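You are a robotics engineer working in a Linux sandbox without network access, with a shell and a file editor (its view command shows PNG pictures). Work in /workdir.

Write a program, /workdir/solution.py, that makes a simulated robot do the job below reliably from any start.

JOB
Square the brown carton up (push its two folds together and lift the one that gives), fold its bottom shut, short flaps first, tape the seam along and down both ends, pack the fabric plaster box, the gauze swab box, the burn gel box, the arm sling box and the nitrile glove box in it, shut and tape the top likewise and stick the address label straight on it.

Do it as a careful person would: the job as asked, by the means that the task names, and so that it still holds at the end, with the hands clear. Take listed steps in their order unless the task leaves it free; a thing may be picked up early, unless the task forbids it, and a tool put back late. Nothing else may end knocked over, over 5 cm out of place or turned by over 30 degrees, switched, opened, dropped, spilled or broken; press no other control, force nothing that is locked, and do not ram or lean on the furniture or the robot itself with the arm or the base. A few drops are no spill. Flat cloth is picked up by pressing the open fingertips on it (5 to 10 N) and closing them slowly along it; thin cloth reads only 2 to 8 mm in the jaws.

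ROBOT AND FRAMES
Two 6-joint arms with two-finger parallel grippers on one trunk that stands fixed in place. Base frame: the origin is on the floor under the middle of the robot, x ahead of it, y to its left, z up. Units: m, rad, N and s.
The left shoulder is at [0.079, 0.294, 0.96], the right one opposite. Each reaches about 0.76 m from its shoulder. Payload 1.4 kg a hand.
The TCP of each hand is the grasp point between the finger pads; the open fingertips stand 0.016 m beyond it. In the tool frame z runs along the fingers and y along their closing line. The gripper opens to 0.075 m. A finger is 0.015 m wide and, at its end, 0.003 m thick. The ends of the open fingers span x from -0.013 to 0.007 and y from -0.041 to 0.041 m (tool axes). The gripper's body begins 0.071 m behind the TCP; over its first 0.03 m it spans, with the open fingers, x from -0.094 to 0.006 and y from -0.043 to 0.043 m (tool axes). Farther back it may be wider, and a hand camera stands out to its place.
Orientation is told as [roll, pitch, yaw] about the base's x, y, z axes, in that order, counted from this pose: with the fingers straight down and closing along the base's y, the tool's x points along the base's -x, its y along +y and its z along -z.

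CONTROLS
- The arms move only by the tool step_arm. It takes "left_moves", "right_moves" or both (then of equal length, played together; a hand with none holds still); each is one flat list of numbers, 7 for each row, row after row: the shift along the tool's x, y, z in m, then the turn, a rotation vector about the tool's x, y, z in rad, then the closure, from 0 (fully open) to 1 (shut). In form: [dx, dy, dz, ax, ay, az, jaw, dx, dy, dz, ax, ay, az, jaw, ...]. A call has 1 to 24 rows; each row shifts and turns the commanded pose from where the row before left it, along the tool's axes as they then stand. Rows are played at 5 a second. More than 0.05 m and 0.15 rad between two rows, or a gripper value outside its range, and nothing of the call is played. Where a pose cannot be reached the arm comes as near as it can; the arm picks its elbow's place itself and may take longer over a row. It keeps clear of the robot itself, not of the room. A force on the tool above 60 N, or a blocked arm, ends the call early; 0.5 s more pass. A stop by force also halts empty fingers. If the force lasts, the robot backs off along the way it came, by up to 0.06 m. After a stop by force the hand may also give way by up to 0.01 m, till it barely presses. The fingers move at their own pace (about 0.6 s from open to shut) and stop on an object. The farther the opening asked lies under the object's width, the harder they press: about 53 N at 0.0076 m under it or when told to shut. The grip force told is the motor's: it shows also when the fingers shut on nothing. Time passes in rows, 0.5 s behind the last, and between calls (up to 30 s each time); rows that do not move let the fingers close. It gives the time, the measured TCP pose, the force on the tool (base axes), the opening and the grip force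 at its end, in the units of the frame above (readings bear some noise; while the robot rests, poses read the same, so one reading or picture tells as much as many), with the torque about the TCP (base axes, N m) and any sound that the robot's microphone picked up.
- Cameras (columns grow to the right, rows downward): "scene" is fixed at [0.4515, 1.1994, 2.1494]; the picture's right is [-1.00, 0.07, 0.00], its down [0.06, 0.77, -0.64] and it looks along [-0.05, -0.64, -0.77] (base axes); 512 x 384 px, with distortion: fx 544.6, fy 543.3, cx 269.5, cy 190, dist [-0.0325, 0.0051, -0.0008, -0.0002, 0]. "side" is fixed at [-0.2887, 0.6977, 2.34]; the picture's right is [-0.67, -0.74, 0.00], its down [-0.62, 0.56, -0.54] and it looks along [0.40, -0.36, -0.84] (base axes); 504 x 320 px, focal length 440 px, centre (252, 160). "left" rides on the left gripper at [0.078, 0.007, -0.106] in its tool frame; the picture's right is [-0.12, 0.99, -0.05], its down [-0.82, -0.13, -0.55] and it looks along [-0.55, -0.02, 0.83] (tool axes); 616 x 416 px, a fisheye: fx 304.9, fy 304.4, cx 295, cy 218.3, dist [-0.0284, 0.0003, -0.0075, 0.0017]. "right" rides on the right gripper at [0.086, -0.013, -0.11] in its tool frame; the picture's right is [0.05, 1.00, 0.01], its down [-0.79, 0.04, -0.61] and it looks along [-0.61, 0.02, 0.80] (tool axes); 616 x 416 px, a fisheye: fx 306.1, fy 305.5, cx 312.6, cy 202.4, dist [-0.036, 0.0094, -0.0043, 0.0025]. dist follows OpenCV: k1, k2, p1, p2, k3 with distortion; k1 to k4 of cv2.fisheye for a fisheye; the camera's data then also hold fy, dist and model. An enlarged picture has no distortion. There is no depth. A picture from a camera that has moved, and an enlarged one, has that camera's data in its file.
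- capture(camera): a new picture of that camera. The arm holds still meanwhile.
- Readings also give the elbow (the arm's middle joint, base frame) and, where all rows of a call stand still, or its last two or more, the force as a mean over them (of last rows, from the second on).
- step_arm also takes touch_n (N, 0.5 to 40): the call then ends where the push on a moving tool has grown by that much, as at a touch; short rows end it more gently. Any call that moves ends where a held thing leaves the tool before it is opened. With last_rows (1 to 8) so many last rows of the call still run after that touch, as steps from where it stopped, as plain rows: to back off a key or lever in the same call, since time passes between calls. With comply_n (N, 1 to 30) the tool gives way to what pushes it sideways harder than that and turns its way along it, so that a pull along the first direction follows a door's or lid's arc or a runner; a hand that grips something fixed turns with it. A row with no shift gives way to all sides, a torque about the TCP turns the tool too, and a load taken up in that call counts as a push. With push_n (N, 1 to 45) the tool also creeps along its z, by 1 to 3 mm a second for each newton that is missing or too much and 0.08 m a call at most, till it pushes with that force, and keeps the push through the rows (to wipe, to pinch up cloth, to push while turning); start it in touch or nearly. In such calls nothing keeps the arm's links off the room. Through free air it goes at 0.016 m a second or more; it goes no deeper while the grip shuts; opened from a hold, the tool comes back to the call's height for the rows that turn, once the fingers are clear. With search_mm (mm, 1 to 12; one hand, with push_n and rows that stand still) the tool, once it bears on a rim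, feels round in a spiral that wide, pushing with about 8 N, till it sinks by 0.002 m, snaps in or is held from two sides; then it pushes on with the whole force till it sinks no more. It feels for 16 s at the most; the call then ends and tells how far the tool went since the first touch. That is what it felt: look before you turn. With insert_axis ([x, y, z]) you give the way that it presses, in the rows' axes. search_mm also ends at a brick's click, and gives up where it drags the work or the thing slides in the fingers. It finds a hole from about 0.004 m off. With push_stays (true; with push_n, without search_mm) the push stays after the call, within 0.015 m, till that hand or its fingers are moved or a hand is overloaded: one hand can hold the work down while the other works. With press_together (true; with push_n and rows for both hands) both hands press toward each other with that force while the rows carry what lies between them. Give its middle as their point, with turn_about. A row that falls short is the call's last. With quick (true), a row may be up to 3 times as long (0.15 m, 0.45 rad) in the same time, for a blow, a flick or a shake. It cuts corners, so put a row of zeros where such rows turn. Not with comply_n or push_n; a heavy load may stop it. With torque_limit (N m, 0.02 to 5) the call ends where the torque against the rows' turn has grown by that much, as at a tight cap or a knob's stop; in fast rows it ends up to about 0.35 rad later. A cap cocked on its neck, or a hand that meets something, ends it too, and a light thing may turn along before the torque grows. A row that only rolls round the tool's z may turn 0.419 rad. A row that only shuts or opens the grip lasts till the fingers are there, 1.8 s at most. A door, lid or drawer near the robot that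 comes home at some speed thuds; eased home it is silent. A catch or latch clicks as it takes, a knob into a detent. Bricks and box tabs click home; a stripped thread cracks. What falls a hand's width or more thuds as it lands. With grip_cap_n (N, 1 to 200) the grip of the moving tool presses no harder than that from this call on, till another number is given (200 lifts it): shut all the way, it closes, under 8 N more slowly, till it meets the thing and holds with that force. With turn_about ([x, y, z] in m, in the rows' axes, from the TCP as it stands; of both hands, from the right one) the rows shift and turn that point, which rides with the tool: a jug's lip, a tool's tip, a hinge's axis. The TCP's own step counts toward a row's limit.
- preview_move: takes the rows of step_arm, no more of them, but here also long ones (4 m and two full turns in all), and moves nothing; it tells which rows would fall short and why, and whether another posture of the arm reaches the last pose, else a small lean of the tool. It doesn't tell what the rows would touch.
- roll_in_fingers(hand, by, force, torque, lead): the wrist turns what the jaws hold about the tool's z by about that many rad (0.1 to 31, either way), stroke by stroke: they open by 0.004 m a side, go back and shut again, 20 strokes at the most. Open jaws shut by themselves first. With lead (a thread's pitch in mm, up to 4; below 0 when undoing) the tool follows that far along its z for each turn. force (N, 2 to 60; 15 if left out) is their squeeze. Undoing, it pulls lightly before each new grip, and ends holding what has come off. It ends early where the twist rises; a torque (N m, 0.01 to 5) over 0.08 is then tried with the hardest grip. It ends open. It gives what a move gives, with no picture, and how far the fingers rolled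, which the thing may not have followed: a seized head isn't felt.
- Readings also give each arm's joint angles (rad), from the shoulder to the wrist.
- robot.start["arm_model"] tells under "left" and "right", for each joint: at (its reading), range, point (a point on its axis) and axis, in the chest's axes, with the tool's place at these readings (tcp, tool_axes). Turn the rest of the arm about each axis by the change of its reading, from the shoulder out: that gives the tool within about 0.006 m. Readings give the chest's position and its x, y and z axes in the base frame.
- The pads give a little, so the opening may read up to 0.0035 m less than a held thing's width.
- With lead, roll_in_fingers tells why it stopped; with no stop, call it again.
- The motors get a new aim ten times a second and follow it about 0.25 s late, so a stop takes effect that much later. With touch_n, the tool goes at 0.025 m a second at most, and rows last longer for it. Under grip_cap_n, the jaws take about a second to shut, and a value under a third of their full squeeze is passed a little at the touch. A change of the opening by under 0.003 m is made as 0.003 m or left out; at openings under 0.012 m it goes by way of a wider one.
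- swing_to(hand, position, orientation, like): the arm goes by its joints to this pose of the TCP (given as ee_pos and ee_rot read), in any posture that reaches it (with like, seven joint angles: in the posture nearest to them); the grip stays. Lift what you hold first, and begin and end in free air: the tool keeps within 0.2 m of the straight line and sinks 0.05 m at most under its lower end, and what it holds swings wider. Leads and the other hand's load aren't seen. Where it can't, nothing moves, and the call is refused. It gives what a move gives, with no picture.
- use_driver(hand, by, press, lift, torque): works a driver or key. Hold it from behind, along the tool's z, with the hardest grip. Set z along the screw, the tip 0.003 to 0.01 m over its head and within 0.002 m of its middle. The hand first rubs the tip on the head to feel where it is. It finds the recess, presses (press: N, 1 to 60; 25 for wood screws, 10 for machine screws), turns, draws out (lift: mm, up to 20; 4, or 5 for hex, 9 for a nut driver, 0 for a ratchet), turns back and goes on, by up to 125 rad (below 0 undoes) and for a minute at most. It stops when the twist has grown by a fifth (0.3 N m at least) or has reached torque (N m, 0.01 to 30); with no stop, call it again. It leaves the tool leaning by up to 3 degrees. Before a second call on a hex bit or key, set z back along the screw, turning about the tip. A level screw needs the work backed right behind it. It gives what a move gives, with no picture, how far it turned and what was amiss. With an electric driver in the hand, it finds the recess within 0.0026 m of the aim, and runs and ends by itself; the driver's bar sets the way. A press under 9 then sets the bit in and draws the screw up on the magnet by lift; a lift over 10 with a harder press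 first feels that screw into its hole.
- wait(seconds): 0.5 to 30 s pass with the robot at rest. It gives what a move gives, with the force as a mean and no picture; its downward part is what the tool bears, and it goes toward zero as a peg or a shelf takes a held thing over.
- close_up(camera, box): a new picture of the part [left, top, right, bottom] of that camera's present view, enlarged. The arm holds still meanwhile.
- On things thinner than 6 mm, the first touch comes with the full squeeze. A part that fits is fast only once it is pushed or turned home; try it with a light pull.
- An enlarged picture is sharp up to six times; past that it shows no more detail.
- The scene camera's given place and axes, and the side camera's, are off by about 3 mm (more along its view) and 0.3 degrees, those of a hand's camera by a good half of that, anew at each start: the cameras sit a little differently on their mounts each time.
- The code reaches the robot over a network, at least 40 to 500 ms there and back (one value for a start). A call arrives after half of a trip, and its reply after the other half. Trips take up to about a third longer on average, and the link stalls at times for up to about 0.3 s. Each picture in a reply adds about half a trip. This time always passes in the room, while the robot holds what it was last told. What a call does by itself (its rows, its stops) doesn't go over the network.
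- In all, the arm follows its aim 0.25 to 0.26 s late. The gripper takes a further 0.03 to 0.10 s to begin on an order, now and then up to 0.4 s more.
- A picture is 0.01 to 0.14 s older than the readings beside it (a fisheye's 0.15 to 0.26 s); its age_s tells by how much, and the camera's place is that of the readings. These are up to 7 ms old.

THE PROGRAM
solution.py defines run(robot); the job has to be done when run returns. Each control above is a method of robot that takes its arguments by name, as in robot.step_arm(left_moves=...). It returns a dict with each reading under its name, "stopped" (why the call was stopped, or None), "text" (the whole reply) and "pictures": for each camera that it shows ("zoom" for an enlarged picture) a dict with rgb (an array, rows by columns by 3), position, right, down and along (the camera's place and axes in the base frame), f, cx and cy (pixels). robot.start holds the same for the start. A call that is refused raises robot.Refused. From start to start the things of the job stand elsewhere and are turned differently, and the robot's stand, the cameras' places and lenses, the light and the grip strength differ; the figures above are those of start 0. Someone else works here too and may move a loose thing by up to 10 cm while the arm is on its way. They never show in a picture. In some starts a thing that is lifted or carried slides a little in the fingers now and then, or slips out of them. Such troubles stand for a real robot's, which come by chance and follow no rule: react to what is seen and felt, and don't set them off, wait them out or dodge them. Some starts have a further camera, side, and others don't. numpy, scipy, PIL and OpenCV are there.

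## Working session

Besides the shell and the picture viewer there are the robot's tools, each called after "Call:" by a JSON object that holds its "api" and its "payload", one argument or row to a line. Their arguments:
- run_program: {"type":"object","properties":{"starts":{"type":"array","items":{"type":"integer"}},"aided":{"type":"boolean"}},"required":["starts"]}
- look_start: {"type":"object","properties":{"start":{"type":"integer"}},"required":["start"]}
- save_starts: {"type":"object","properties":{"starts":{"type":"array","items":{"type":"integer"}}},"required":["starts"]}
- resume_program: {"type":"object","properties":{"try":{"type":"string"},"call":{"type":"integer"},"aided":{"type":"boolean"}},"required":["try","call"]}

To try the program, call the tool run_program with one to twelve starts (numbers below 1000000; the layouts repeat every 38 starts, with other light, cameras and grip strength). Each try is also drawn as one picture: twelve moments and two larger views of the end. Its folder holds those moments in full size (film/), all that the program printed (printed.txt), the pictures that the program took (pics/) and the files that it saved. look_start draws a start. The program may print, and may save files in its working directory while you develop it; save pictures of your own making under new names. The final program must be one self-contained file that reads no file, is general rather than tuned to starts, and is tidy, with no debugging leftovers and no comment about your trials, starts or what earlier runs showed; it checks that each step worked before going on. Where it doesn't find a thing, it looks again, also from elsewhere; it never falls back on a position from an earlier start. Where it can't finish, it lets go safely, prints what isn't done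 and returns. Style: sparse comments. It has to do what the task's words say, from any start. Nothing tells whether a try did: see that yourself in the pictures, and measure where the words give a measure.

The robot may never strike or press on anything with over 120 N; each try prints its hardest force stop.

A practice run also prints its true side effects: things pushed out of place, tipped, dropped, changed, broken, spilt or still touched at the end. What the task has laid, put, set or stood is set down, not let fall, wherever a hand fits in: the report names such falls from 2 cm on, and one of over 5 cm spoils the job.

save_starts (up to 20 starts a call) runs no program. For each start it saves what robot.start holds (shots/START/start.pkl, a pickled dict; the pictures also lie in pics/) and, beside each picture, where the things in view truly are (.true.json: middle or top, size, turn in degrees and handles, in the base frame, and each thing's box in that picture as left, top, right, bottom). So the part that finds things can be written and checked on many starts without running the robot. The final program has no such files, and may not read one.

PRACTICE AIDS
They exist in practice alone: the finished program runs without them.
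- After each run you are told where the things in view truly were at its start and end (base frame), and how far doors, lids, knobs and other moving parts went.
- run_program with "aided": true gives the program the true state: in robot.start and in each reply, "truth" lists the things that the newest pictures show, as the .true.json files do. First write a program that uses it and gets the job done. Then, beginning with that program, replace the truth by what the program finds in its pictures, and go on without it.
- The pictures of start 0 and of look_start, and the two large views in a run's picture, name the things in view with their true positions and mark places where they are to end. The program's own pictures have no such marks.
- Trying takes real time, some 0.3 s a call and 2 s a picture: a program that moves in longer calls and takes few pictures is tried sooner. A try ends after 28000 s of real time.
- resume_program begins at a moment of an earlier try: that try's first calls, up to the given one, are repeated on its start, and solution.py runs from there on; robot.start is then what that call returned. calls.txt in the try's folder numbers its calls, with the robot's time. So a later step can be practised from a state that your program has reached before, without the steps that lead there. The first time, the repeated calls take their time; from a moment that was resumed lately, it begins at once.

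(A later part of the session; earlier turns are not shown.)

```bash
cd /workdir && cat src/20_rig.py src/30_calib.py
```

```text
# ---------------------------------------------------------------- moving

OPEN_WIDTH = 0.075
MOST_ROWS = 24
TIP = vec(0.005, 0, 0.016)


@dataclass
class Aim:
    """A true tool pose, the opening, and the force that a point of the tool is to exert there."""
    T: np.ndarray
    gap: float = None
    push: np.ndarray = field(default_factory=lambda: np.zeros(3))
    point: np.ndarray = field(default_factory=lambda: TIP)


class Hand(Arm):
    """An arm with its calibration, its last order and its last readings."""

    def __init__(self, name, start):
        model = start["arm_model"][name]
        super().__init__(vec(*model["point"][0][:2], model["point"][1][2]) + start["chest position"])
        self.name, self.side = name, 1 if name == "left" else -1
        self.offset, self.shift, self.flex, self.stiction = np.zeros(6), np.zeros(3), FLEX, STICTION
        self.heading, self.trim = np.zeros(6), np.zeros(6)
        self.load, self.held = (0.0, np.zeros(3)), np.zeros((0, 4))
        self.read(start)
        self.order = self.told
        self.goal = Aim(self.T, OPEN_WIDTH)
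        self.lens = View(name, start["pictures"][name])
        self.mount = inv(self.told) @ self.lens.told

    def read(self, reply):
        angles = Rotation.from_euler("xyz", reply[self.name + "_ee_rot"])
        self.told = pose(reply[self.name + "_ee_pos"] + self.shift, angles.as_matrix() @ DOWN)
        self.q = self.joints(self.told)[0]
        self.gap = reply[self.name + "_gripper_width"]

    @property
    def strain(self):
        """Joint torques from outside, as the joints' lag behind their order shows them."""
        return (self.q - self.joints(self.order)[0] + self.heading * self.stiction) * STIFFNESS

    @property
    def true_q(self):
        return self.q + self.offset + self.flex * (self.own_weight(self.q) + self.strain)

    @property
    def T(self):
        return self.tool(self.true_q)

    def balls(self, q, gap=None):
        shoulder, elbow, pitch, _, _, tcp = self.links(q)
        tool = np.vstack([tool_balls(self.gap if gap is None else gap), self.held])
        return np.concatenate([placed(T, part) for T, part in zip((tcp, shoulder, elbow, pitch), (tool, *LIMBS))], axis=-2)

    def obstacle(self, T=None, gap=None):
        balls = self.balls(self.true_q if T is None else self.joints(T)[0], gap)
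        return Cluster(balls[(balls[:, 3] > 0.009) | (np.arange(len(balls)) % 3 == 0)])

    def weight(self, q):
        return self.torques(q, self.load[1], -9.81 * self.load[0] * Z)

    def felt(self, point=TIP):
        """The force on a point of the tool, without the load's weight."""
        levers = np.column_stack([self.torques(self.q, point, axis) for axis in (X, Y, Z)])
        trust = 1 / (STICTION * STIFFNESS)
        return np.linalg.lstsq(levers * trust[:, None], (self.strain - self.weight(self.q)) * trust, rcond=None)[0]

    def orders(self, aims):
        """Poses to command so that the soft, sticky joints reach the aims."""
        out, last = [], self.joints(self.goal.T)[0]
        for goal in aims:
            q = self.joints(goal.T)[0]
            self.heading = np.clip(self.heading + (q - last) / 0.003, -1, 1)
            outside = self.weight(q) - self.torques(q, goal.point, goal.push)
            motor = q - self.offset - self.flex * (self.own_weight(q) + outside)
            motor += self.heading * self.stiction + self.trim - outside / STIFFNESS
            out.append(self.tool(np.clip(motor, LOW + 0.004, HIGH - 0.004)))
            last = q
        return out

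    def row(self, order, gap):
        step = inv(self.order) @ order
        self.order = order
        return [*step[:3, 3], *log(step[:3, :3]), np.clip(1 - gap / OPEN_WIDTH, 0, 1)]


def rows_of(start, aims, counts):
    """Aims for single rows: so many for each leg of the way."""
    out = []
    for goal, count in zip(aims, counts):
        goal = replace(goal, gap=start.gap if goal.gap is None else goal.gap)
        for share in np.arange(1, count + 1) / count:
            out.append(replace(goal, T=between(start.T, goal.T, share),
                               push=start.push + share * (goal.push - start.push)))
        start = goal
    return out


class Rig:
    """The robot, moved in true coordinates."""

    def __init__(self, robot):
        self.robot = robot
        self.left, self.right = self.hands = [Hand(name, robot.start) for name in ("left", "right")]
        self.fixed = {name: View(name, data) for name, data in robot.start["pictures"].items()
                      if name in ("scene", "side")}

    def other(self, hand):
        return self.right if hand is self.left else self.left

    def call(self, name, **arguments):
        reply = getattr(self.robot, name)(**arguments)
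        for hand in self.hands:
            if hand.name + "_ee_pos" in reply:
                hand.read(reply)
        return reply

    def move(self, ways, speed=0.15, spin=0.55, rest=0, **options):
        """Move hands along their lists of aims, leg by leg together. Returns why it stopped, or None."""
        ways = {hand: [a if isinstance(a, Aim) else Aim(a) for a in way] for hand, way in ways.items()}
        legs = max(map(len, ways.values()))
        counts = np.ones(legs + rest, int)
        for hand, way in ways.items():
            way += way[-1:] * (len(counts) - len(way))
            for k, (a, b) in enumerate(zip([hand.goal] + way, way)):
                far, angle = apart(a.T, b.T)
                counts[k] = max(counts[k], np.ceil(5 * max(far / speed, angle / spin, norm(b.push - a.push) / 8) - 1e-6))
        rows = {hand: rows_of(hand.goal, way, counts) for hand, way in ways.items()}
        orders = {hand: hand.orders(rows[hand]) for hand in ways}
        steps = []
        for k in range(counts.sum()):
            spans = {hand: (orders[hand][k - 1] if k else hand.order, orders[hand][k]) for hand in ways}
            parts = int(max(np.max(vec(*apart(*span)) / (0.049, 0.148)) for span in spans.values())) + 1
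            steps += [{hand: (between(*spans[hand], (i + 1) / parts), rows[hand][k]) for hand in ways}
                      for i in range(parts)]
        for first in range(0, len(steps), MOST_ROWS):
            batch = steps[first:first + MOST_ROWS]
            before = {hand: (hand.order, hand.goal) for hand in ways}
            moves = {hand.name + "_moves": [float(x) for step in batch
                                            for x in hand.row(step[hand][0], step[hand][1].gap)] for hand in ways}
            stopped = self.call("step_arm", **moves, **options)["stopped"]
            for hand in ways:
                hand.goal = batch[-1][hand][1]
            if stopped:
                self._stopped_in([before] + batch)
                return stopped
        return None

    def _stopped_in(self, steps):
        step = min(steps, key=lambda s: sum(np.dot(apart(hand.told, s[hand][0]), (1, 0.1)) for hand in s))
        for hand in step:
            hand.order, hand.heading = hand.told, np.zeros(6)
            hand.goal = Aim(hand.T, step[hand][1].gap)

    def go(self, hand, *aims, **how):
        return self.move({hand: aims}, **how)

    def grip(self, hand, gap, force=200):
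        self.go(hand, replace(hand.goal, gap=gap), rest=3 if force == 200 else 7, grip_cap_n=force)
        return hand.gap

    def settle(self, hand, within=0.0015, point=TIP):
        """Take out what is left of the error, in free air."""
        for _ in range(3):
            if norm(at(hand.T, point) - at(hand.goal.T, point)) < within:
                break
            miss = hand.joints(hand.goal.T)[0] - hand.true_q
            short = miss * hand.heading > 0
            hand.trim += np.clip(miss, -0.05, 0.05) * (short | (np.abs(miss) > hand.stiction))
            hand.heading = np.where(~short & (np.abs(miss) > 0.003), 0.6 * np.sign(miss), hand.heading)
            self.go(hand, hand.goal, rest=1)

    def swing(self, hand, T):
        """Go by the joints; this also makes the commanded pose known again."""
        hand.trim = np.zeros(6)
        goal = Aim(T, hand.goal.gap)
        order = hand.orders([goal])[0]
        angles = Rotation.from_matrix(order[:3, :3] @ DOWN).as_euler("xyz")
        try:
            reply = self.call("swing_to", hand=hand.name, position=(order[:3, 3] - hand.shift).tolist(),
                              orientation=angles.tolist())
        except self.robot.Refused:
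            return False
        if reply["stopped"]:
            self._stopped_in([{hand: (order, goal)}])
            return False
        hand.order, hand.goal = order, goal
        return True

    def camera(self, name):
        """The named camera's lens at its present, true pose."""
        if name in self.fixed:
            return self.fixed[name]
        hand = getattr(self, name)
        hand.lens.T = hand.T @ hand.mount
        return hand.lens

    def look(self, name, points=None):
        """A whole picture, or an enlarged one of the part that holds the points (None if out of view)."""
        camera = self.camera(name)
        if points is None:
            view = View(name, self.call("capture", camera=name)["pictures"][name])
        else:
            pixels = camera.pixels(points)
            low, high = np.maximum(pixels.min(axis=0) - 3, 0), np.minimum(pixels.max(axis=0) + 3, camera.size)
            if np.any(high - low < 12):
                return None
            try:
                reply = self.call("close_up", camera=name, box=[int(x) for x in (*low, *high)])
            except self.robot.Refused:
                return None
            view = View(name, reply["pictures"]["zoom"])
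        view.T = camera.T
        return view


# ---------------------------------------------------------------- calibration

def features(view):
    sift = cv2.SIFT_create(1500, contrastThreshold=0.02, enable_precise_upscale=True)
    keys, looks = sift.detectAndCompute(cv2.cvtColor(view.rgb, cv2.COLOR_RGB2GRAY), None)
    if len(keys) < 2:
        return np.tile(Z, (2, 1)), np.zeros((2, 128), np.float32)
    return view.own_rays([key.pt for key in keys]), np.sqrt(looks / looks.sum(axis=1, keepdims=True))


def matches(one, two, A, B):
    """Indices of the features that two pictures share, taken from poses A and B."""
    likeness = one[1] @ two[1].T
    a, b = np.arange(len(likeness)), likeness.argmax(axis=1)
    best, mutual = likeness[a, b], likeness.argmax(axis=0)[b] == a
    likeness[a, b] = 0
    good = mutual & (1 - best < 0.6 * (1 - likeness.max(axis=1)))
    ra, rb = one[0][a], two[0][b]
    baseline = B[:3, 3] - A[:3, 3]
    if norm(baseline) < 1e-4:
        good &= norm(ra - rb) < 0.002
        return a[good], b[good]
    good &= np.abs(np.cross(ra @ A[:3, :3].T, rb @ B[:3, :3].T) @ unit(baseline)) < 0.2
    good &= (ra[:, 2] > 0.3) & (rb[:, 2] > 0.3) & (norm(ra - rb) > 0.01)
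    a, b, ra, rb = a[good], b[good], ra[good], rb[good]
    if len(a) >= 12:
        _, fits = cv2.findEssentialMat(ra[:, :2] / ra[:, 2:], rb[:, :2] / rb[:, 2:], np.eye(3), cv2.RANSAC, 0.99, 0.003)
        if fits is not None and fits.sum() >= 10:
            return a[fits.ravel() > 0], b[fits.ravel() > 0]
    return a[:0], b[:0]


def tracks(views):
    """Sightings of points seen thrice or more: the view's number, the point's number and the ray."""
    found = [features(view) for view in views]
    first = np.cumsum([0] + [len(rays) for rays, _ in found])
    links = np.hstack([np.array(matches(found[i], found[j], views[i].T, views[j].T)) + first[[i, j], None]
                       for i in range(len(views)) for j in range(i)])
    graph = sparse.coo_matrix((np.ones(links.shape[1]), links), (first[-1],) * 2)
    label = connected_components(graph, directed=False)[1]
    keep = np.bincount(label)[label] >= 3
    if keep.sum() < 200:
        raise Failed("the cameras show too little to calibrate the arms")
    seen_in = np.repeat(np.arange(len(views)), np.diff(first))
    return seen_in[keep], np.unique(label[keep], return_inverse=True)[1], np.vstack([f[0] for f in found])[keep]


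def summed(index, values, shape):
    total = np.zeros(shape + values.shape[1:])
    np.add.at(total, index, values)
    return total


def adjust(views, poses_of, spread):
    """Bundle adjustment of the parameters behind the views' poses. Returns them and the well seen points."""
    view, point, rays = tracks(views)
    focal = vec(*[v.f[0] for v in views])[view]
    x, N, K, eye = np.zeros(len(spread)), point.max() + 1, len(views), np.eye(3)
    T = poses_of(x)[view]
    d = np.einsum("nij,nj->ni", T[:, :3, :3], rays)
    across = eye - d[:, :, None] * d[:, None]
    P = np.linalg.solve(summed(point, across + 1e-3 * eye, (N,)),
                        summed(point, across @ T[:, :3, 3:] + 1e-3 * (T[:, :3, 3:] + 0.4 * d[..., None]), (N,)))[..., 0]
    for step in range(24):
        T = poses_of(x)
        moved = (poses_of(x + 1e-6 * np.eye(len(x))) - T) / 1e-6
        turns = (moved[..., :3, :3] @ T[:, :3, :3].mT)[..., [2, 0, 1], [1, 2, 0]]
        D = np.concatenate([moved[..., :3, 3], turns], axis=2).reshape(len(x), -1).T
        d = np.einsum("nij,nj->ni", T[view, :3, :3], rays)
        far, v = norm(P[point] - T[view, :3, 3]), unit(P[point] - T[view, :3, 3])
        miss = (v - d) * focal[:, None]
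        scale = max(0.7, 20 * 0.75 ** step)
        w = ((far > 0.08) / (scale ** 2 + norm(miss) ** 2))[:, None, None]
        by_point = (eye - v[:, :, None] * v[:, None]) * (focal / far)[:, None, None]
        by_view = np.concatenate([-by_point, skew(v) * focal[:, None, None]], axis=2)
        V = inv(summed(point, w * by_point @ by_point, (N,)) + 10 * eye)
        W = summed((point, view), w * by_view.mT @ by_point, (N, K)).reshape(N, K * 6, 3)
        U = sparse.block_diag(list(summed(view, w * by_view.mT @ by_view, (K,)))).toarray()
        point_slope = summed(point, w * by_point @ miss[..., None], (N,))
        slope = summed(view, w * by_view.mT @ miss[..., None], (K,)).ravel() - (W @ V @ point_slope).sum(axis=0)[:, 0]
        curve = U - np.tensordot(W @ V, W, ([0, 2], [0, 2]))
        dx = -np.linalg.solve(D.T @ curve @ D + np.diag(spread ** -2), D.T @ slope + x / spread ** 2)
        x += dx
        P -= (V @ (point_slope + W.mT @ (D @ dx)[:, None]))[..., 0]
    return x, P[np.bincount(point, norm(miss) < 1.2) >= 4]


def calibrate(rig, views):
    """Find the arms' offsets and flex and the cameras' true places from pictures of the room."""
    fixed = list(rig.fixed)
    per_hand = np.r_[0.015, 0.015, 0.015, 0.06, 0.06, 0.06, FLEX * 0.6, [0.002] * 3, [0.003] * 3, [0.005] * 6]
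    per_view = vec(0.001, 0.001, 0.001, 0.002, 0.003, 0.004)
    spread = np.r_[per_hand, per_hand, np.tile([0.004] * 3 + [0.005] * 3, len(fixed)), np.tile(per_view, len(views))]
    on_hand = [[k for k, view in enumerate(views) if view.name == hand.name] for hand in rig.hands]
    angles = [np.array([views[k].q for k in own]) for own in on_hand]
    weights = [np.array([hand.own_weight(q) for q in own]) for hand, own in zip(rig.hands, angles)]

    def nudged(T, by):
        return T @ pose(by[..., :3], turn(unit(by[..., 3:]), norm(by[..., 3:])))

    def base_shift(hand, offset, flex, error):
        # the readings are nearly right at the fingertips of an arm in its usual posture
        truly = USUAL + offset + (FLEX + flex) * hand.own_weight(USUAL)
        return error[..., :3] + (hand.tool(USUAL) - hand.tool(truly))[..., :3, 3]

    def poses_of(x):
        T = np.zeros(x.shape[:-1] + (len(views), 4, 4))
        x = x.reshape(x.shape[:-1] + (-1, 6))
        for k, name in enumerate(fixed):
            T[..., [view.name == name for view in views], :, :] = nudged(rig.fixed[name].told, x[..., [8 + k], :])
        for k, hand in enumerate(rig.hands):
            offset, flex, mount, error = (x[..., [4 * k + i], :] for i in range(4))
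            q = angles[k] + offset + (FLEX + flex) * weights[k] + x[..., 8 + len(fixed):, :][..., on_hand[k], :]
            tools = shifted(hand.tool(q), base_shift(hand, offset, flex, error))
            T[..., on_hand[k], :, :] = tools @ nudged(hand.mount, mount)
        return T

    best, points = adjust(views, poses_of, spread)
    for view, T in zip(views, poses_of(best)):
        view.T = T
    best = best.reshape(-1, 6)
    for k, name in enumerate(fixed):
        rig.fixed[name].T = nudged(rig.fixed[name].told, best[8 + k])
    for k, hand in enumerate(rig.hands):
        hand.offset, flex, mount, error = best[4 * k:4 * k + 4]
        hand.flex, hand.mount = FLEX + flex, nudged(hand.mount, mount)
        hand.shift = base_shift(hand, hand.offset, flex, error)
        hand.base = hand.base + hand.shift
        hand.told, hand.order = shifted(hand.told, hand.shift), shifted(hand.order, hand.shift)
        hand.goal = Aim(hand.T, hand.goal.gap)
    return points


# x, y (towards the hand's own side), z, roll, pitch, yaw of the left hand; the right one mirrors them
OUTLOOKS = ((0.36, 0.45, 0.96, 0.0, 0.05, 0.1), (0.38, 0.36, 0.93, -0.15, -0.1, -1.3),
            (0.30, 0.22, 0.99, -0.5, -0.1, 0.2), (0.44, 0.22, 0.98, 0.3, -0.5, -0.7),
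            (0.42, 0.10, 0.93, -0.4, -0.1, 0.8), (0.38, 0.02, 0.98, -0.2, -0.2, -0.1),
            (0.36, -0.12, 0.95, -0.6, -0.3, 0.2), (0.33, 0.05, 0.92, 0.4, -0.2, -1.5),
            (0.28, 0.15, 0.93, 0.1, 0.1, -0.3))


def parked(rig, hand):
    """A pose beside the work that leaves the scene camera the best view."""
    eye = rig.fixed["scene"].told[:3, 3]
    sight = unit(np.array(list(product(np.linspace(0.28, 0.62, 5), np.linspace(-0.5, 0.5, 11), (0.8,)))) - eye)
    poses = np.array([pose((0.06, 0.3 * hand.side, 0), turn(Z, bearing * hand.side)) @ pose((out, 0, 1.0), turn(Y, -0.25) @ DOWN)
                      for bearing, out in product((1.0, 1.4, 0.6, 1.8), (0.24, 0.16))])
    balls = hand.balls(hand.joints(poses)[0])
    hidden = norm(np.cross(balls[:, :, None, :3] - eye, sight)) < balls[..., 3:]
    return poses[np.argmin(hidden.any(axis=1).sum(axis=1) + 0.5 * np.arange(len(poses)))]


def survey(rig):
    """Look at the bench from many sides and calibrate. Returns the views and the points found in them."""
    for hand in rig.hands:
        rig.swing(hand, parked(rig, hand))
    views = []
    for name in rig.fixed:
        views.append(rig.look(name))
        for y in (-0.3, 0, 0.3):
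            views.append(rig.look(name, vec(0.52, y, 0.8) + np.array(list(product((-0.25, 0.25), (-0.2, 0.2), (0,))))))
    for hand in rig.hands:
        lags = []
        for x, y, z, roll, pitch, yaw in OUTLOOKS:
            axes = Rotation.from_euler("xyz", (roll * hand.side, pitch, yaw * hand.side)).as_matrix() @ DOWN
            T = pose((x, y * hand.side, z), axes)
            if rig.swing(hand, hand.tool(hand.joints(T)[0] + 0.03 * vec(1, 1, -1, 1, 1, 1) * (-1) ** len(lags))):
                rig.go(hand, T, speed=0.03, rest=2)
                views.append(rig.look(hand.name))
                views[-1].q = hand.q
                lags.append((hand.joints(hand.order)[0] - hand.q) * hand.heading)
        if len(lags) < 4:
            raise Failed("the %s arm cannot look around" % hand.name)
        hand.stiction = np.clip(np.mean(lags, axis=0), 0.4 * STICTION, 2 * STICTION)
        rig.swing(hand, parked(rig, hand))
    views = [view for view in views if view]
    return views, calibrate(rig, views)
```

```bash
cd /workdir && cat src/40_plan.py src/45_things.py src/55_square.py
```

```text
# ---------------------------------------------------------------- planning

TRUNK = [Block(pose((-0.07, 0, 0.86)), (0.42, 0.9, 0.09)), Block(pose((-0.07, 0, 0.45)), (0.36, 0.36, 0.8))]


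def all_axes(steepest=1.75, step=0.22):
    """Tool axes spread evenly over the directions from straight down to a little above level."""
    out = []
    for tilt in np.arange(0, steepest, step):
        for bearing in np.linspace(0, 2 * np.pi, max(1, round(2 * np.pi * np.sin(tilt) / step)), endpoint=False):
            lean = turn(turn(Z, bearing) @ Y, -tilt) @ DOWN
            out += list(lean @ turn(Z, np.arange(20) * np.pi / 10))
    return np.array(out)


ANY_AXES = all_axes()


def facing(direction, within):
    return ANY_AXES[ANY_AXES[:, :, 2] @ unit(direction) > np.cos(within)]


def touching(place, axes, point=TIP):
    """Tool poses that bring a point of the tool to a place."""
    return pose(place, axes) @ pose(-np.asarray(point))


def pinches(places, closing, step=0.12):
    """Tool poses at the places that close along a direction."""
    axes = aim(closing, vec(0.31, 0.47, 0.83))[:, [1, 2, 0]] @ turn(Y, np.arange(0, 2 * np.pi, step))
    axes = np.vstack([axes, axes @ turn(Z, np.pi)])
    return pose(np.reshape(places, (-1, 1, 3)), axes).reshape(-1, 4, 4)


def unease(hand, T, obstacles, gap, room=0.015):
    """Cost of tool poses for being near joint limits or obstacles; over 100 where they cannot be taken."""
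    q, margin = hand.joints(T)
    cost = np.where(margin > 0.05, 0.03 / np.maximum(margin, 0.05) ** 1.5 + 0.05 * norm(q[:, 4:]) ** 2, 1e4)
    usable = np.flatnonzero(cost < 100)
    if len(usable):
        clear = clearance(hand.balls(q[usable], gap), obstacles, room)
        cost[usable] += 4 * (1 - clear / room) ** 2 + 100 * (clear < 0)
    return cost


def best_way(hand, stations, gap, liking=0.0, room=0.015, steady=3.0):
    """One pose from each station's (poses, obstacles), turning little between them. Returns the poses and their cost."""
    total, trail, last = None, [], None
    for T, obstacles in stations:
        cost = unease(hand, T, obstacles, gap, room) + liking
        keep = np.argsort(cost)[:400]
        T, cost = T[keep], cost[keep]
        if last is None:
            total, back = cost, None
        else:
            turning = cdist(T[:, :3, :3].reshape(-1, 9), last[:, :3, :3].reshape(-1, 9)) / np.sqrt(2)
            through = total + steady * turning * (1 + 3 * turning)
            total, back = cost + through.min(axis=1), through.argmin(axis=1)
        trail.append((T, back))
        last = T
    k, way = total.argmin(), []
    for T, back in trail[::-1]:
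        way.append(T[k])
        k = None if back is None else back[k]
    return way[::-1], total.min()


def route(hand, start, end, obstacles, gap, room=0.025):
    """Joint angles along a free way from start to end, or None."""
    weights = vec(0.45, 0.4, 0.35, 0.25, 0.2, 0.1)
    at_ends = np.minimum(clearance(hand.balls(np.array([start, end]), gap), obstacles) - 0.002, room)

    def free(q):
        needed = np.minimum((at_ends + 0.15 * cdist(q * weights, [start * weights, end * weights])).min(axis=1), room)
        return clearance(hand.balls(q, gap), obstacles) >= needed

    def line(a, b):
        return np.linspace(a, b, int(norm((b - a) * weights) / 0.012) + 2)

    if free(line(start, end)).all():
        return line(start, end)
    random = np.random.default_rng(0)
    backed = [hand.joints(shifted(T, up * Z) @ pose((0, 0, -back))) for T in hand.tool([start, end])
              for up, back in product((0, 0.03, 0.07, 0.14), (0, 0.03, 0.07, 0.12))]
    for count, spread in ((150, 0.3), (500, 0.55)):
        nodes = start + random.uniform(-0.15, 1.15, (count, 1)).clip(0, 1) * (end - start)
        nodes += random.normal(0, spread, (count, 6)) * random.uniform(0.2, 1, (count, 1))
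        nodes = np.vstack([nodes.clip(LOW + 0.1, HIGH - 0.1)] + [q for q, margin in backed if margin > 0.05])
        nodes = np.vstack([start, end, nodes[free(nodes) & (norm(hand.joints(hand.tool(nodes))[0] - nodes) < 1e-3)]])
        length = cdist(nodes * weights, nodes * weights) + 0.01
        checked = set()
        for _ in range(2 * count):
            far, before = dijkstra(length, indices=1, return_predecessors=True)
            if np.isinf(far[0]):
                break
            path = [0]
            while path[-1] != 1:
                path.append(before[path[-1]])
            for a, b in zip(path, path[1:]):
                if (a, b) not in checked and not free(line(nodes[a], nodes[b])).all():
                    length[a, b] = length[b, a] = 0
                    break
                checked.add((a, b))
            else:
                return np.vstack([line(nodes[a], nodes[b]) for a, b in zip(path, path[1:])])
    return None


def travel(rig, hand, T, obstacles, gap=None, speed=0.22):
    """Take a hand through free air to a pose."""
    if gap is not None and abs(gap - hand.goal.gap) > 0.002:
        rig.grip(hand, gap)
    obstacles = [*obstacles, *TRUNK, rig.other(hand).obstacle()]
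    start = np.clip(hand.joints(hand.goal.T)[0], LOW, HIGH)
    way = route(hand, start, hand.joints(T)[0], obstacles, None)
    if way is None:
        raise Failed("the %s arm finds no free way" % hand.name)
    hand.trim = np.zeros(6)
    if rig.go(hand, *hand.tool(way[:0:-3][::-1]), speed=speed, spin=0.7):
        raise Failed("the %s arm met something on its way" % hand.name)


def stand_off(hand, T, obstacles, gap=None, way=None, room=0.028):
    """The nearest pose in free air behind this one, or in a given direction from it."""
    backed = shifted(T, np.arange(0.02, 0.16, 0.01)[:, None] * (-T[:3, 2] if way is None else unit(way)))
    q, margin = hand.joints(backed)
    return backed[np.argmax(clearance(hand.balls(q, gap), obstacles, room) - np.cumsum(margin < 0.04))]


def reach(rig, hand, T, obstacles, gap=None, way=None):
    """Travel to a stand-off, and ease in from there."""
    travel(rig, hand, stand_off(hand, T, obstacles, gap, way), obstacles, gap)
    rig.go(hand, T, speed=0.06)
    rig.settle(hand, 0.002)


def withdraw(rig, hand, obstacles, way=None):
    hand.trim = np.zeros(6)
    rig.go(hand, stand_off(hand, hand.goal.T, obstacles, None, way), speed=0.07)


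# ---------------------------------------------------------------- the things

CARD = 0.003
LENGTH, WIDTH, FLAP = 0.22, 0.15, 0.076
LONG_PIVOT, SHORT_PIVOT = 0.0505, 0.047
WALLS = ("front", "right", "back", "left")
BOTTOM, TOP = -1, 1


@dataclass
class Carton:
    """x runs from the left wall to the right one, y to the front wall, z to the top; shear is 90 degrees when square."""
    T: np.ndarray
    shear: float = np.pi / 2
    folds: dict = field(default_factory=dict)

    def wall(self, name):
        """A frame in the wall's middle with y outward and z to the top, and the wall's length."""
        slant = WIDTH * vec(np.cos(self.shear), -np.sin(self.shear), 0)
        corners = vec(-LENGTH / 2, WIDTH / 2, 0) + np.array([0 * X, LENGTH * X, LENGTH * X + slant, slant, 0 * X])
        a, b = corners[WALLS.index(name):][:2]
        return self.T @ pose((a + b) / 2, aim(Z, b - a)) @ pose((0, 0.002, 0)), norm(b - a)

    def flap(self, name, end, fold=None):
        """A frame in the middle of the flap's crease with y out of its outer face and z to its free edge."""
        T, length = self.wall(name)
        fold = self.folds.get((name, end), 0) if fold is None else fold
        pivot = LONG_PIVOT if length > 0.2 else SHORT_PIVOT
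        return T @ pose((0, 0, end * pivot), np.diag([end, 1, end]) @ turn(X, fold)), length - 0.006

    def folds_at(self):
        """The middles of the two edges along which the carton was laid flat."""
        return at(self.T, [(-LENGTH / 2, WIDTH / 2, 0),
                           (LENGTH / 2 + WIDTH * np.cos(self.shear), WIDTH * (0.5 - np.sin(self.shear)), 0)])

    def folded(self, end, **folds):
        return replace(self, folds={**self.folds, **{(name, end): fold for name, fold in folds.items()}})

    def panels(self):
        out = {}
        for name in WALLS:
            T, length = self.wall(name)
            out[name] = Block(T, vec(length, CARD, 2 * (LONG_PIVOT if length > 0.2 else SHORT_PIVOT)))
            for end in (BOTTOM, TOP):
                T, length = self.flap(name, end)
                out[name, end] = Block(T @ pose((0, 0, FLAP / 2)), vec(length, CARD, FLAP))
        return out

    def blocks(self, *touched, slack=0.012):
        return [replace(block, slack=slack * (key in touched)) for key, block in self.panels().items()]


# the tape gun lying on its side: x to its nose, z up from the middle of the roll
HANDLE, ROLL, ROLLER = vec(-0.09, -0.017, 0), vec(0.029, 0.008, 0), vec(0.133, -0.05, 0)
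ROLLER_RADIUS = 0.012


def gun_blocks(T):
    return [Block(T @ pose(HANDLE), vec(0.127, 0.023, 0.032)), Block(T @ pose((0.112, -0.038, 0)), vec(0.07, 0.05, 0.058)),
            *(Block(T @ pose(ROLL, turn(Z, k * np.pi / 4)), vec(0.104, 0.043, 0.058)) for k in range(4))]


# ---------------------------------------------------------------- squaring the carton

CREASE = 0.35
TIP_THICKNESS = 0.0032


def corner_first(push, side):
    """Tool axes that lead with the front corner of one fingertip."""
    x, y, z = (ANY_AXES.mT @ push).T * vec(1, side, 1)[:, None]
    return ANY_AXES[(x > 0.15) & (y > 0.15) & (z - 0.14 * y > 0.1)]


def fold_way(hand, stages, room, shear_tilt=0.0):
    """Poses that keep a fingertip's corner in a fold. At first the other finger rests on the table and sets its height."""
    k, side = (1 - hand.side) // 2, -hand.side
    height = stages[0].folds_at()[k, 2] - stages[0].folds_at()[0, 2] + 0.0035
    gap = max(height / 0.45 - 2 * TIP_THICKNESS, 0)
    stations = []
    for stage in stages:
        fold, opposite = stage.folds_at()[[k, 1 - k]]
        axes = corner_first(unit((opposite - fold) * (1, 1, k)), side)
        if stage is stages[0]:
            rise = side * axes[:, 2, 1]
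            axes = axes[(rise > 0.3 + 0.2 * (1 - k)) & (rise < 0.6) & (axes[:, 2, 0] < -0.05)]
        near = [Block(pose(fold), (0.03,) * 3)]
        stations.append((touching(fold, axes, (0.007, side * (gap / 2 + TIP_THICKNESS), 0.016)),
                         eased(room[:1] + stage.blocks(), 0.004) + room[1:] + TRUNK))
    way, cost = best_way(hand, stations, gap, room=0.008)
    gap = max(height / (side * way[0][2, 1]) - 2 * TIP_THICKNESS, 0) * k
    return [T[:3, :3] for T in way], gap, cost


def square(rig, bench, force=14.0, slide=0.075):
    flat, room = bench.carton, bench.room()
    along = flat.T[:3, 0]
    stages = [replace(flat, T=shifted(flat.T, along * slide * (1 - max(np.cos(shear), 0))), shear=shear)
              for shear in rad([2, 32, 60, 85, 108])]
    axes, corners = {}, {}
    for k, hand in enumerate(rig.hands):
        axes[hand], gap, cost = fold_way(hand, stages, room)
        rig.grip(hand, gap)
        corners[hand] = vec(0.007, -hand.side * (hand.gap / 2 + TIP_THICKNESS), 0.016)
        beside = touching(flat.folds_at()[k] - 0.008 * hand.side * along + 0.008 * Z, axes[hand][0], corners[hand])
        reach(rig, hand, beside, room + flat.blocks(), way=Z)

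    def aims(n, force, off=0.0, down=0.0, lift=0.0):
        folds = stages[n].folds_at()
        across = unit(folds[1] - folds[0])
        return {hand: [Aim(touching(fold - off * hand.side * along + lift * Z, axes[hand][n], corners[hand]), None,
                           force * hand.side * across - down * Z, corners[hand])] for hand, fold in zip(rig.hands, folds)}

    def span():
        return norm(np.subtract(*[at(hand.T, corners[hand]) for hand in rig.hands]))

    rig.corners = corners
    rig.move(aims(0, 0, 0.008, 4), speed=0.03)
    rig.move(aims(0, 6, 0, 3), speed=0.02)
    rig.move(aims(0, force), speed=0.02)
    for n in range(1, 5):
        lever = LENGTH * WIDTH * np.sin(stages[n].shear) / norm(np.subtract(*stages[n].folds_at()))
        rig.move(aims(n, force if n == 1 else CREASE / lever, lift=0.003), speed=0.06)
    left, right = rig.hands
    last = stages[-1]
    hinge, axis = at(last.T, (LENGTH / 2, WIDTH / 2, 0)), -last.T[:3, 2]
    fold = at(right.goal.T, corners[right])

    def bent(shear, down):
        place = hinge + turn(axis, rad(shear) - last.shear) @ (fold - hinge)
        return Aim(touching(place, axes[right][-1], corners[right]), None, -down * (Z + 0.2 * along), corners[right])

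    rig.go(right, bent(115, 5), speed=0.04)
    rig.go(left, left.goal.T)
    withdraw(rig, left, room + replace(last, shear=rad(135)).blocks(), way=0.3 * Z - along)
    rig.go(right, bent(125, 4), bent(136, 5), speed=0.04, rest=12)
    rig.go(right, bent(120, 1.5), bent(105, 1), bent(90, 0), speed=0.04)
    withdraw(rig, right, room + replace(last, shear=rad(85)).blocks(), way=Z + along)
```

```bash
cd /workdir && cat src/60_carton.py src/65_flaps.py solution.py dev/lib.py
```

```text
# ---------------------------------------------------------------- turning the carton

def lowest(carton):
    return min(block.corners[:, 2].min() for block in carton.blocks())


def resting(carton, T, height):
    carton = replace(carton, T=T)
    return replace(carton, T=shifted(T, (height - lowest(carton)) * Z))


def end_wall(carton, hand):
    return max(("left", "right"), key=lambda name: carton.wall(name)[0][1, 1] * hand.side)


def clasp(hand, stages, room, spot):
    """Tool poses for open fingertips on an end wall, rocking on them from stage to stage, and their cost."""
    name = end_wall(stages[0], hand)
    rolls = np.array([roll for roll in np.arange(24) * np.pi / 12 if abs(np.sin(roll)) > 0.6])
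    leans = np.arange(-0.45, 0.46, 0.15)
    edges = np.where(leans[:, None] > 0, vec(-0.007, 0, 0.016), vec(0.007, 0, 0.016))
    holds = (pose((0, CARD / 2, 0), aim(-Y, X) @ turn(Z, rolls))[:, None] @ pose((0, 0, -0.016))
             @ pose(edges, turn(Y, leans)) @ pose(-edges))
    ways = np.array([shifted(stage.wall(name)[0], stage.T[:3, :3] @ spot) @ holds for stage in stages])
    rocking = 4 * (leans - leans[:, None]) ** 2
    total, trail = np.zeros(holds.shape[:2]), []
    for stage, T in zip(stages, ways):
        through = total[:, None] + rocking
        trail.append(through.argmin(axis=2))
        cost = unease(hand, T.reshape(-1, 4, 4), room + TRUNK + stage.blocks(name), OPEN_WIDTH)
        total = through.min(axis=2) + cost.reshape(total.shape)
    roll, lean = np.unravel_index(total.argmin(), total.shape)
    way = []
    for T, back in zip(ways[::-1], trail[::-1]):
        way.insert(0, T[roll, lean])
        lean = back[roll, lean]
    return way, total.min()


def turning_way(carton, T, table):
    shares = np.linspace(0, 1, 7)
    return [carton] + [resting(carton, B, table + 0.015) for B in between(carton.T, T, shares)] + [resting(carton, T, table)]


def carry(rig, stages, room, spot, force=6.0):
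    ways = {hand: clasp(hand, stages, room, spot)[0] for hand in rig.hands}
    names = {hand: end_wall(stages[0], hand) for hand in rig.hands}

    def aims(n, push, off=0.0):
        out = {hand: stages[n].wall(names[hand])[0][:3, 1] for hand in rig.hands}
        return {hand: Aim(shifted(ways[hand][n], off * out[hand]), OPEN_WIDTH, -push * out[hand]) for hand in rig.hands}

    def move(*steps, **how):
        return rig.move({hand: [step[hand] for step in steps] for hand in rig.hands}, **how)

    for hand, near in aims(0, 0, 0.025).items():
        travel(rig, hand, near.T, room + stages[0].blocks(), OPEN_WIDTH)
    move(aims(0, 0), aims(0, force), speed=0.04)
    for n in range(1, len(stages)):
        move(aims(n, force), speed=0.08, spin=0.35)
    move(aims(-1, 0), aims(-1, 0, 0.025), speed=0.04)


def carton_balls(carton):
    """Balls along the carton's outermost edges."""
    edges = [carton.flap(name, end) for name, end in product(WALLS, (BOTTOM, TOP))]
    return np.vstack([placed(T, string((-length / 2, 0, z), (length / 2, 0, z), 0.004, 7))
                      for T, length in edges for z in (0, FLAP)])


def rolling_way(hand, lying, standing, room):
    """Tool poses that stand a lying carton up: pinch the upper flap, lift, and roll half a turn about the slanting fingers."""
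    end = BOTTOM if standing.T[2, 2] < 0 else TOP
    name = max(WALLS, key=lambda wall: lying.wall(wall)[0][2, 1])
    best = (None, None, np.inf)
    for slant, flip in product(np.arange(-0.45, 0.46, 0.15), (0, np.pi)):
        hold = pose((0, 0, FLAP - 0.028), turn(Y, slant) @ DOWN @ turn(Z, flip))
        held = placed(inv(lying.flap(name, end, -0.2)[0] @ hold), carton_balls(lying.folded(end, **{name: -0.2})))
        ends, total = [], slant ** 2
        for carton, bends in ((lying, vec(0.25, 0.4, 0.55, 0.7, 0.85)), (standing, vec(0.25, 0.35, 0.45, 0.55, 0.65))):
            T = carton.flap(name, end, -bends)[0] @ hold
            cost = unease(hand, T, room + TRUNK, 0.05) + 4 * bends ** 2
            ends.append(T[cost.argmin()])
            total += cost.min()
        if total > min(best[2], 100):
            continue
        axes = hand.tool(np.linspace(*hand.joints(np.array(ends))[0], 13))[:, :3, :3]
        places = np.linspace(ends[0][:3, 3], ends[1][:3, 3], 13)
        for back, clear in product((0, 0.04, 0.08), (0.04, 0.08, 0.11)):
            way = pose(places - back * unit(ends[0][:3, 2] * (1, 1, 0)), axes)
            way[:, 2, 3] += np.maximum(lowest(lying) + clear - placed(way, held)[..., 2].min(axis=1), 0)
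            free = clearance(placed(way, held), room + TRUNK, 0.04).min()
            cost = total + unease(hand, way, room + TRUNK, 0).max() + 10 * (back + clear) + 10 * (1 - free / 0.04) ** 2
            if cost + 100 * (free < 0.01) < best[2]:
                best = ([ends[0], *way, ends[1]], at(lying.flap(name, end)[0], hold[:3, 3]), cost + 100 * (free < 0.01))
    return best


def stand_up(rig, bench, hand, standing):
    lying, room = bench.carton, bench.room()
    way, flap, _ = rolling_way(hand, lying, standing, room)
    before = pose(flap, way[0][:3, :3])
    reach(rig, hand, before, room + lying.blocks(), 0.06)
    rig.go(hand, Aim(between(before, way[0], 0.5), 0.03), Aim(way[0], 0.014), speed=0.03)
    print(rig.grip(hand, 0, 30))
    for k in (1, 4, 7, 10):
        rig.go(hand, *way[k:k + 3 + (k == 10)], speed=0.1, spin=0.5)
    rig.go(hand, Aim(way[-1], None, -1.5 * Z), speed=0.04)
    rig.go(hand, way[-1])
    rig.grip(hand, 0.05)
    withdraw(rig, hand, room + standing.blocks())


# ---------------------------------------------------------------- flaps

def on_flap(flap, axes, out):
    """Poses of shut fingers that bear on a flap's outer face or, reaching over it, on its edge."""
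    T = touching(at(flap, (0, 0, out)), axes)
    balls = placed(inv(flap) @ T, tool_balls(0)[np.r_[:24, len(FINGER):len(FINGER) + 24]])
    beyond = np.maximum(balls[..., 2] - FLAP, 0)
    sunk = np.where(beyond < balls[..., 3], np.sqrt(np.abs(balls[..., 3] ** 2 - beyond ** 2)) - balls[..., 1], 0).max(axis=1)
    return shifted(T, (sunk[:, None] + CARD / 2) * flap[:3, 1])[sunk < 0.035]


def flap_way(hand, carton, names, end, folds, room, out):
    """Fingertip poses that push the first of two opposite flaps through the folds, and their cost."""
    stations = []
    for fold in folds:
        flap = carton.flap(names[0], end, fold)[0]
        both = carton.folded(end, **dict.fromkeys(names, fold))
        stations.append((on_flap(flap, facing(-flap[:3, 1], 1.1 + max(1.2 - fold, 0)), out),
                         room + TRUNK + both.blocks((names[0], end), slack=0.006)))
    return best_way(hand, stations, 0, room=0.01)


def fence(carton, hand, beyond):
    """Keeps a hand to its own end of the carton, above the flaps."""
    toward = carton.wall(end_wall(carton, hand))[0][:3, 1]
    return Block(pose(carton.T[:3, 3] - (0.1 + beyond) * toward + 0.3 * Z, aim(Z, toward)), (0.2, 0.6, 0.42))
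import sys; sys.path.insert(0,'/workdir/dev')
from lib import *
def run(robot):
    b,w=load(robot,'043_start30','up'); c=w.carton; room=w.room()
    angs=np.arange(-15,151,15); W={}
    for h in b.hands:
        t=time.time(); W[h],cost=flap_way(h,c,(end_wall(c,h),end_wall(c,b.other(h))),BOTTOM,rad(angs),room+[fence(c,h,0)],0.05); print(h.name,cost,time.time()-t,[T[:3,2].round(1) for T in W[h][::3]])
    if robot is None: return
    def st(tag): k=true_carton(b); print(tag,folds(k),mm(k.T[:3,3]),b.left.felt().round(1),b.right.felt().round(1))
    for h in b.hands[::-1]: reach(b,h,W[h][0],room+c.blocks(),0)
    def go(i,j): b.move({h:W[h][i+1:j+1] if j>i else W[h][j:i][::-1] for h in W},speed=.06)
    at_=0
    for top,back in ((45,0),(90,15),(105,30),(120,30),(135,45),(150,60)):
        i,j=list(angs).index(top),list(angs).index(back)
        go(at_,i); st('in %d'%top); go(i,j); st('  out'); at_=j
    b.call('wait',seconds=20); st('wait')
    go(j,i); b.call('wait',seconds=10);st('in'); b.snap(c.T[:3,3]+.1*Z,.3); go(i,j); st('  out'); b.call('wait',seconds=20); st('wait')
    for h in b.hands: withdraw(b,h,room+c.blocks())
    w.find_carton(); b.save('sf',w)
import glob, os, pickle, time, sys, json
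for _f in sorted(glob.glob('/workdir/src/[0-9]*.py')): exec(compile(open(_f).read(),_f,'exec'))
np.set_printoptions(precision=3,suppress=True,linewidth=200)
A=np.array
_Rig=Rig
class Rig(_Rig):
    def __init__(s,robot):
        s.n=0; s.T={}; s.fresh=[]; s.t=0; s.take(robot.start); super().__init__(robot)
    def take(s,r):
        s.t=r.get('t',s.t)
        if r.get('truth'):
            s.fresh=[t['name'] for t in r['truth']]
            s.T.update({t['name'].replace('brown carton ',''):t for t in r['truth']})
        for k in r:
            if 'sound' in k or 'heard' in k: print('  SOUND',s.n,k,r[k])
    def call(s,name,**k):
        try: r=super().call(name,**k)
        except s.robot.Refused as e: print('  refused',name,e); raise
        s.n+=1; s.take(r)
        if 't' in r: s.last={a:b for a,b in r.items() if a not in('pictures','truth')}
        if r['stopped']: print('  stopped',s.n,r['stopped'])
        if TR and name=='step_arm' and s.n>=TR['after']:
            n=s.n; txt=TR['fn']() if TR['fn'] else ''
            for cam in TR['cams']:
                c=s.camera(cam); p=TR['p']() if callable(TR['p']) else TR['p']
                v=s.look(cam,A(p)+TR['r']*A([[1,.7,0],[-1,-.7,0],[1,-.7,0],[-1,.7,0]])@c.T[:3,:3].T) if cam in s.fixed else s.look(cam)
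                im=cv2.resize((255*(v.rgb[...,::-1]/255.)**.7).astype(np.uint8),(TR['w'],TR['w']*3//4),interpolation=cv2.INTER_AREA); cv2.putText(im,str(n),(2,12),0,.45,(0,255,255),1); TR['ims'].append(im)
            if txt: print(n,txt)
            globals()['MOST_ROWS']=TR['rows']
            if len(TR['ims'])>=TR['most']: untrace(); raise Failed('trace done')
        return r
    def move(s,ways,**k):
        for h,w in ways.items():
            q,m=h.joints(A([a.T if isinstance(a,Aim) else a for a in w]))
            if m.min()<0: print('  ! limit',h.name,m.argmin(),len(m),q[m.argmin()].round(2),m.min().round(2))
        return super().move(ways,**k)
    def snap(s,p,r=0.2,cam='scene',tag=None):
        c=s.camera(cam); v=s.look(cam,A(p)+r*A([[1,.7,0],[-1,-.7,0],[1,-.7,0],[-1,.7,0]])@c.T[:3,:3].T)
        if v: cv2.imwrite(f's_{s.n:03d}_{tag or cam}.png',v.rgb[...,::-1])
        return v
    def ang(s):
        return ' '.join(''.join(w[0] for w in n.split()[:2])+'=%d'%t['now'] for n,t in sorted(s.T.items()) if 'now' in t and t['name'] in s.fresh)
    def save(s,tag,*more):
        rb=s.robot; s.robot=None; pickle.dump((s,*more),open(f'ck_{tag}.pkl','wb')); s.robot=rb; print('CK',tag,os.path.basename(os.getcwd()),'call',s.n)
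def load(robot,run,tag):
    o=pickle.load(open(glob.glob(f'/workdir/runs/{run}*/ck_{tag}.pkl')[0],'rb')); o[0].robot=robot
    if robot: o[0].take(robot.start)
    for h in o[0].hands: h.__dict__.setdefault('held',np.zeros((0,4)))
    return o if len(o)>1 else o[0]
def tpose(t): return pose(t['centre'],turn(Z,rad(t['yaw'])))
def wire(im,v,T,size,col=(0,255,255),sc=1):
    c=A(list(product((-.5,.5),repeat=3)))
    for i in range(8):
        for j in range(i):
            if np.abs(c[i]-c[j]).sum()==1:
                uv=v.pixels(at(T,np.linspace(c[i],c[j],6)*size)); cv2.polylines(im,[(((uv+.5)*sc-.5)*8).astype(np.int32)],False,col,1,cv2.LINE_AA,3)
def grid(ims,cols,out='/workdir/view/a.png',sc=1):
    h=max(i.shape[0] for i in ims); w=max(i.shape[1] for i in ims); M=np.zeros((-(-len(ims)//cols)*h,cols*w,3),np.uint8)
    for k,i in enumerate(ims): M[(k//cols)*h:(k//cols)*h+i.shape[0],(k%cols)*w:(k%cols)*w+i.shape[1]]=i
    cv2.imwrite(out,M if sc==1 else cv2.resize(M,None,fx=sc,fy=sc,interpolation=cv2.INTER_AREA))
def ortho(v,T,x0,x1,y0,y1,res=0.0005,step=0.02):
    xs=np.arange(x0,x1,res); ys=np.arange(y1,y0,-res); P=np.stack([*np.meshgrid(xs,ys),np.zeros((len(ys),len(xs)))],-1)
    uv=v.pixels(at(T,P)).astype(np.float32); im=cv2.remap(v.rgb[...,::-1],uv[...,0],uv[...,1],cv2.INTER_LINEAR)
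    im=(255*(im/255.)**0.6).astype(np.uint8)
    if step:
        for x in np.arange(np.ceil(x0/step),x1/step)*step:
            cv2.putText(im,'%d'%round(x*1000),(int((x-x0)/res)-10,10),0,0.35,(0,255,255),1)
            for y in np.arange(np.ceil(y0/step),y1/step)*step: cv2.circle(im,(round((x-x0)/res),round((y1-y)/res)),1,(0,255,255),-1)
        for y in np.arange(np.ceil(y0/step),y1/step)*step: cv2.putText(im,'%d'%round(y*1000),(0,int((y1-y)/res)+4),0,0.35,(0,255,255),1)
    return im
BOXN=['fabric plaster box','gauze swab box','burn gel box','arm sling box','nitrile glove box']
def true_carton(b,look=True):
    P={}
    if look:
        p=getattr(b,'lastc',None); p=A(b.T['brown carton']['centre']) if p is None else p.T[:3,3]
        for cam in b.fixed:
            b.fresh=[]; b.look(cam,p+0.25*A([[1,.7,0],[-1,-.7,0],[1,-.7,0],[-1,.7,0]])@b.fixed[cam].T[:3,:3].T); P.update({n:t for n,t in b.T.items() if t['name'] in b.fresh})
        for cam in (*b.fixed,'left','right'):
            if sum(n.endswith('flap') for n in P)<3: b.fresh=[]; b.look(cam); P.update({n:t for n,t in b.T.items() if t['name'] in b.fresh})
        if sum(n.endswith('flap') for n in P)<2: print('  no truth'); return b.lastc
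    else: P={n:t for n,t in b.T.items() if t['name'] in b.fresh}
    sh=[t['now'] if n[0]!='b' else 180-t['now'] for n,t in P.items() if n.endswith('wall')]
    c=Carton(np.eye(4),rad(sh[0]) if sh else np.pi/2); a=[];w=[]
    for n,t in b.T.items():
        if n.endswith('flap'): c.folds[n.split()[0],TOP if 'top' in n else BOTTOM]=rad(t['now'])
    for n,t in P.items():
        if n=='brown carton': a.append(c.wall('front')[0][:3,3]); w.append(t['centre'])
        elif n.endswith('wall'): a.append(c.wall(n.split()[0])[0][:3,3]); w.append(t['centre'])
        elif n.endswith('flap'):
            F=c.flap(n.split()[0],TOP if 'top' in n else BOTTOM)[0]; a+=[F[:3,3],at(F,(0,0,FLAP/2))]; w+=[t['pivot'],t['centre']]
    a,w=A(a),A(w); Rm,e=Rotation.align_vectors(w-w.mean(0),a-a.mean(0)); Rm=Rm.as_matrix()
    c.T=pose(w.mean(0)-Rm@a.mean(0),Rm)
    if e/np.sqrt(len(a))>0.002: print('  true_carton resid',e/np.sqrt(len(a)),len(a))
    b.lastc=c
    return c
def true_room(b,zt,skip=()):
    out=[Block(pose((0.75,0,zt-0.05)),(1.0,2,0.1))]
    if 'red tape gun' in b.T and 'red tape gun' not in skip: out+=gun_blocks(tpose(b.T['red tape gun']))
    if 'address label' in b.T and 'label feeder' not in b.T: out.append(Block(tpose(b.T['address label'])@pose((0,.035,-.0375)),vec(.12,.118,.075)))
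    for n in BOXN+['label feeder']:
        if n in b.T and n not in skip: out.append(Block(tpose(b.T[n]),A(b.T[n]['size'])))
    if 'carton leaflet' in b.T:
        t=b.T['carton leaflet']; out.append(Block(tpose(t),A(t['size'])*(1,.5,1)))
    return out
def folds(c): return 'sh=%d '%np.degrees(c.shear)+' '.join('%s%s=%d'%(n[0],'bt'[e>0],np.degrees(a)) for (n,e),a in sorted(c.folds.items(),key=lambda k:k[0][::-1]) if abs(a)>0.04)
def draw_balls(v,balls,gam=0.55):
    im=(255*(v.rgb[...,::-1]/255.)**gam).astype(np.uint8); m=np.zeros(im.shape[:2],np.uint8)
    for p in balls:
        d=(p[:3]-v.T[:3,3])@v.T[:3,2]
        if d>0.03: cv2.circle(m,tuple((v.pixels(p[:3])*8).astype(int)),int(8*v.f[0]*p[3]/d),1,-1,8,3)
    cv2.drawContours(im,cv2.findContours(m,cv2.RETR_EXTERNAL,1)[0],-1,(0,255,255),1); return im
TR={}
def trace(p,r=0.3,cams=('scene',),fn=None,rows=24,w=320,after=0,most=99):
    TR.update(p=p,r=r,cams=cams,fn=fn,w=w,after=after,rows=rows,most=most); TR.setdefault('ims',[]); globals()['MOST_ROWS']=24 if after else rows
def untrace(cols=5):
    if TR.get('ims'): grid(TR['ims'],cols); grid(TR['ims'],cols,'trace.png')
    TR.clear(); globals()['MOST_ROWS']=24
def mm(v): return (np.asarray(v)*1000).round().astype(int)
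def cstate(b):
    c=true_carton(b); return '%s c%s x%s z%s L%s R%s'%(folds(c),mm(c.T[:3,3]),c.T[:3,0].round(2),c.T[:3,2].round(2),b.left.felt().round(1),b.right.felt().round(1))
class TrueBench:
    def __init__(s,b,start):
        s.rig=b; s.start=start
        for f in glob.glob(f'/workdir/shots/{start%38}/pics/*.true.json'):
            j=json.load(open(f))
            for t in (j if isinstance(j,list) else j.get('things',j)): b.T.setdefault(t['name'].replace('brown carton ',''),t)
        b.fresh=[t['name'] for t in b.T.values()]; s.carton=true_carton(b,False); s.table=np.median([b.T[n]['foot_top_z'][0] for n in BOXN if n in b.T])
    def room(s,*skip): return true_room(s.rig,s.table,skip)
    def find_carton(s,*a,**k): s.carton=true_carton(s.rig); return s.carton
def here(): return int(os.getcwd().split('start')[-1])
def why(h,way,obs,gap=None):
    out=[]
    for k,T in enumerate(way):
        o=obs[k] if isinstance(obs[0],list) else obs
        q,m=h.joints(T); B=h.balls(q,gap); d=[(x.distance(B[:,:3])-B[:,3]) for x in o]; i=int(np.argmin([x.min() for x in d]))
        out.append('z%s J%d:%.2f o%d/b%d:%d'%(T[:3,2].round(1),np.minimum(q-LOW,HIGH-q).argmin()+1,m,i,d[i].argmin(),d[i].min()*1000))
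    print(h.name,' | '.join(out))
```

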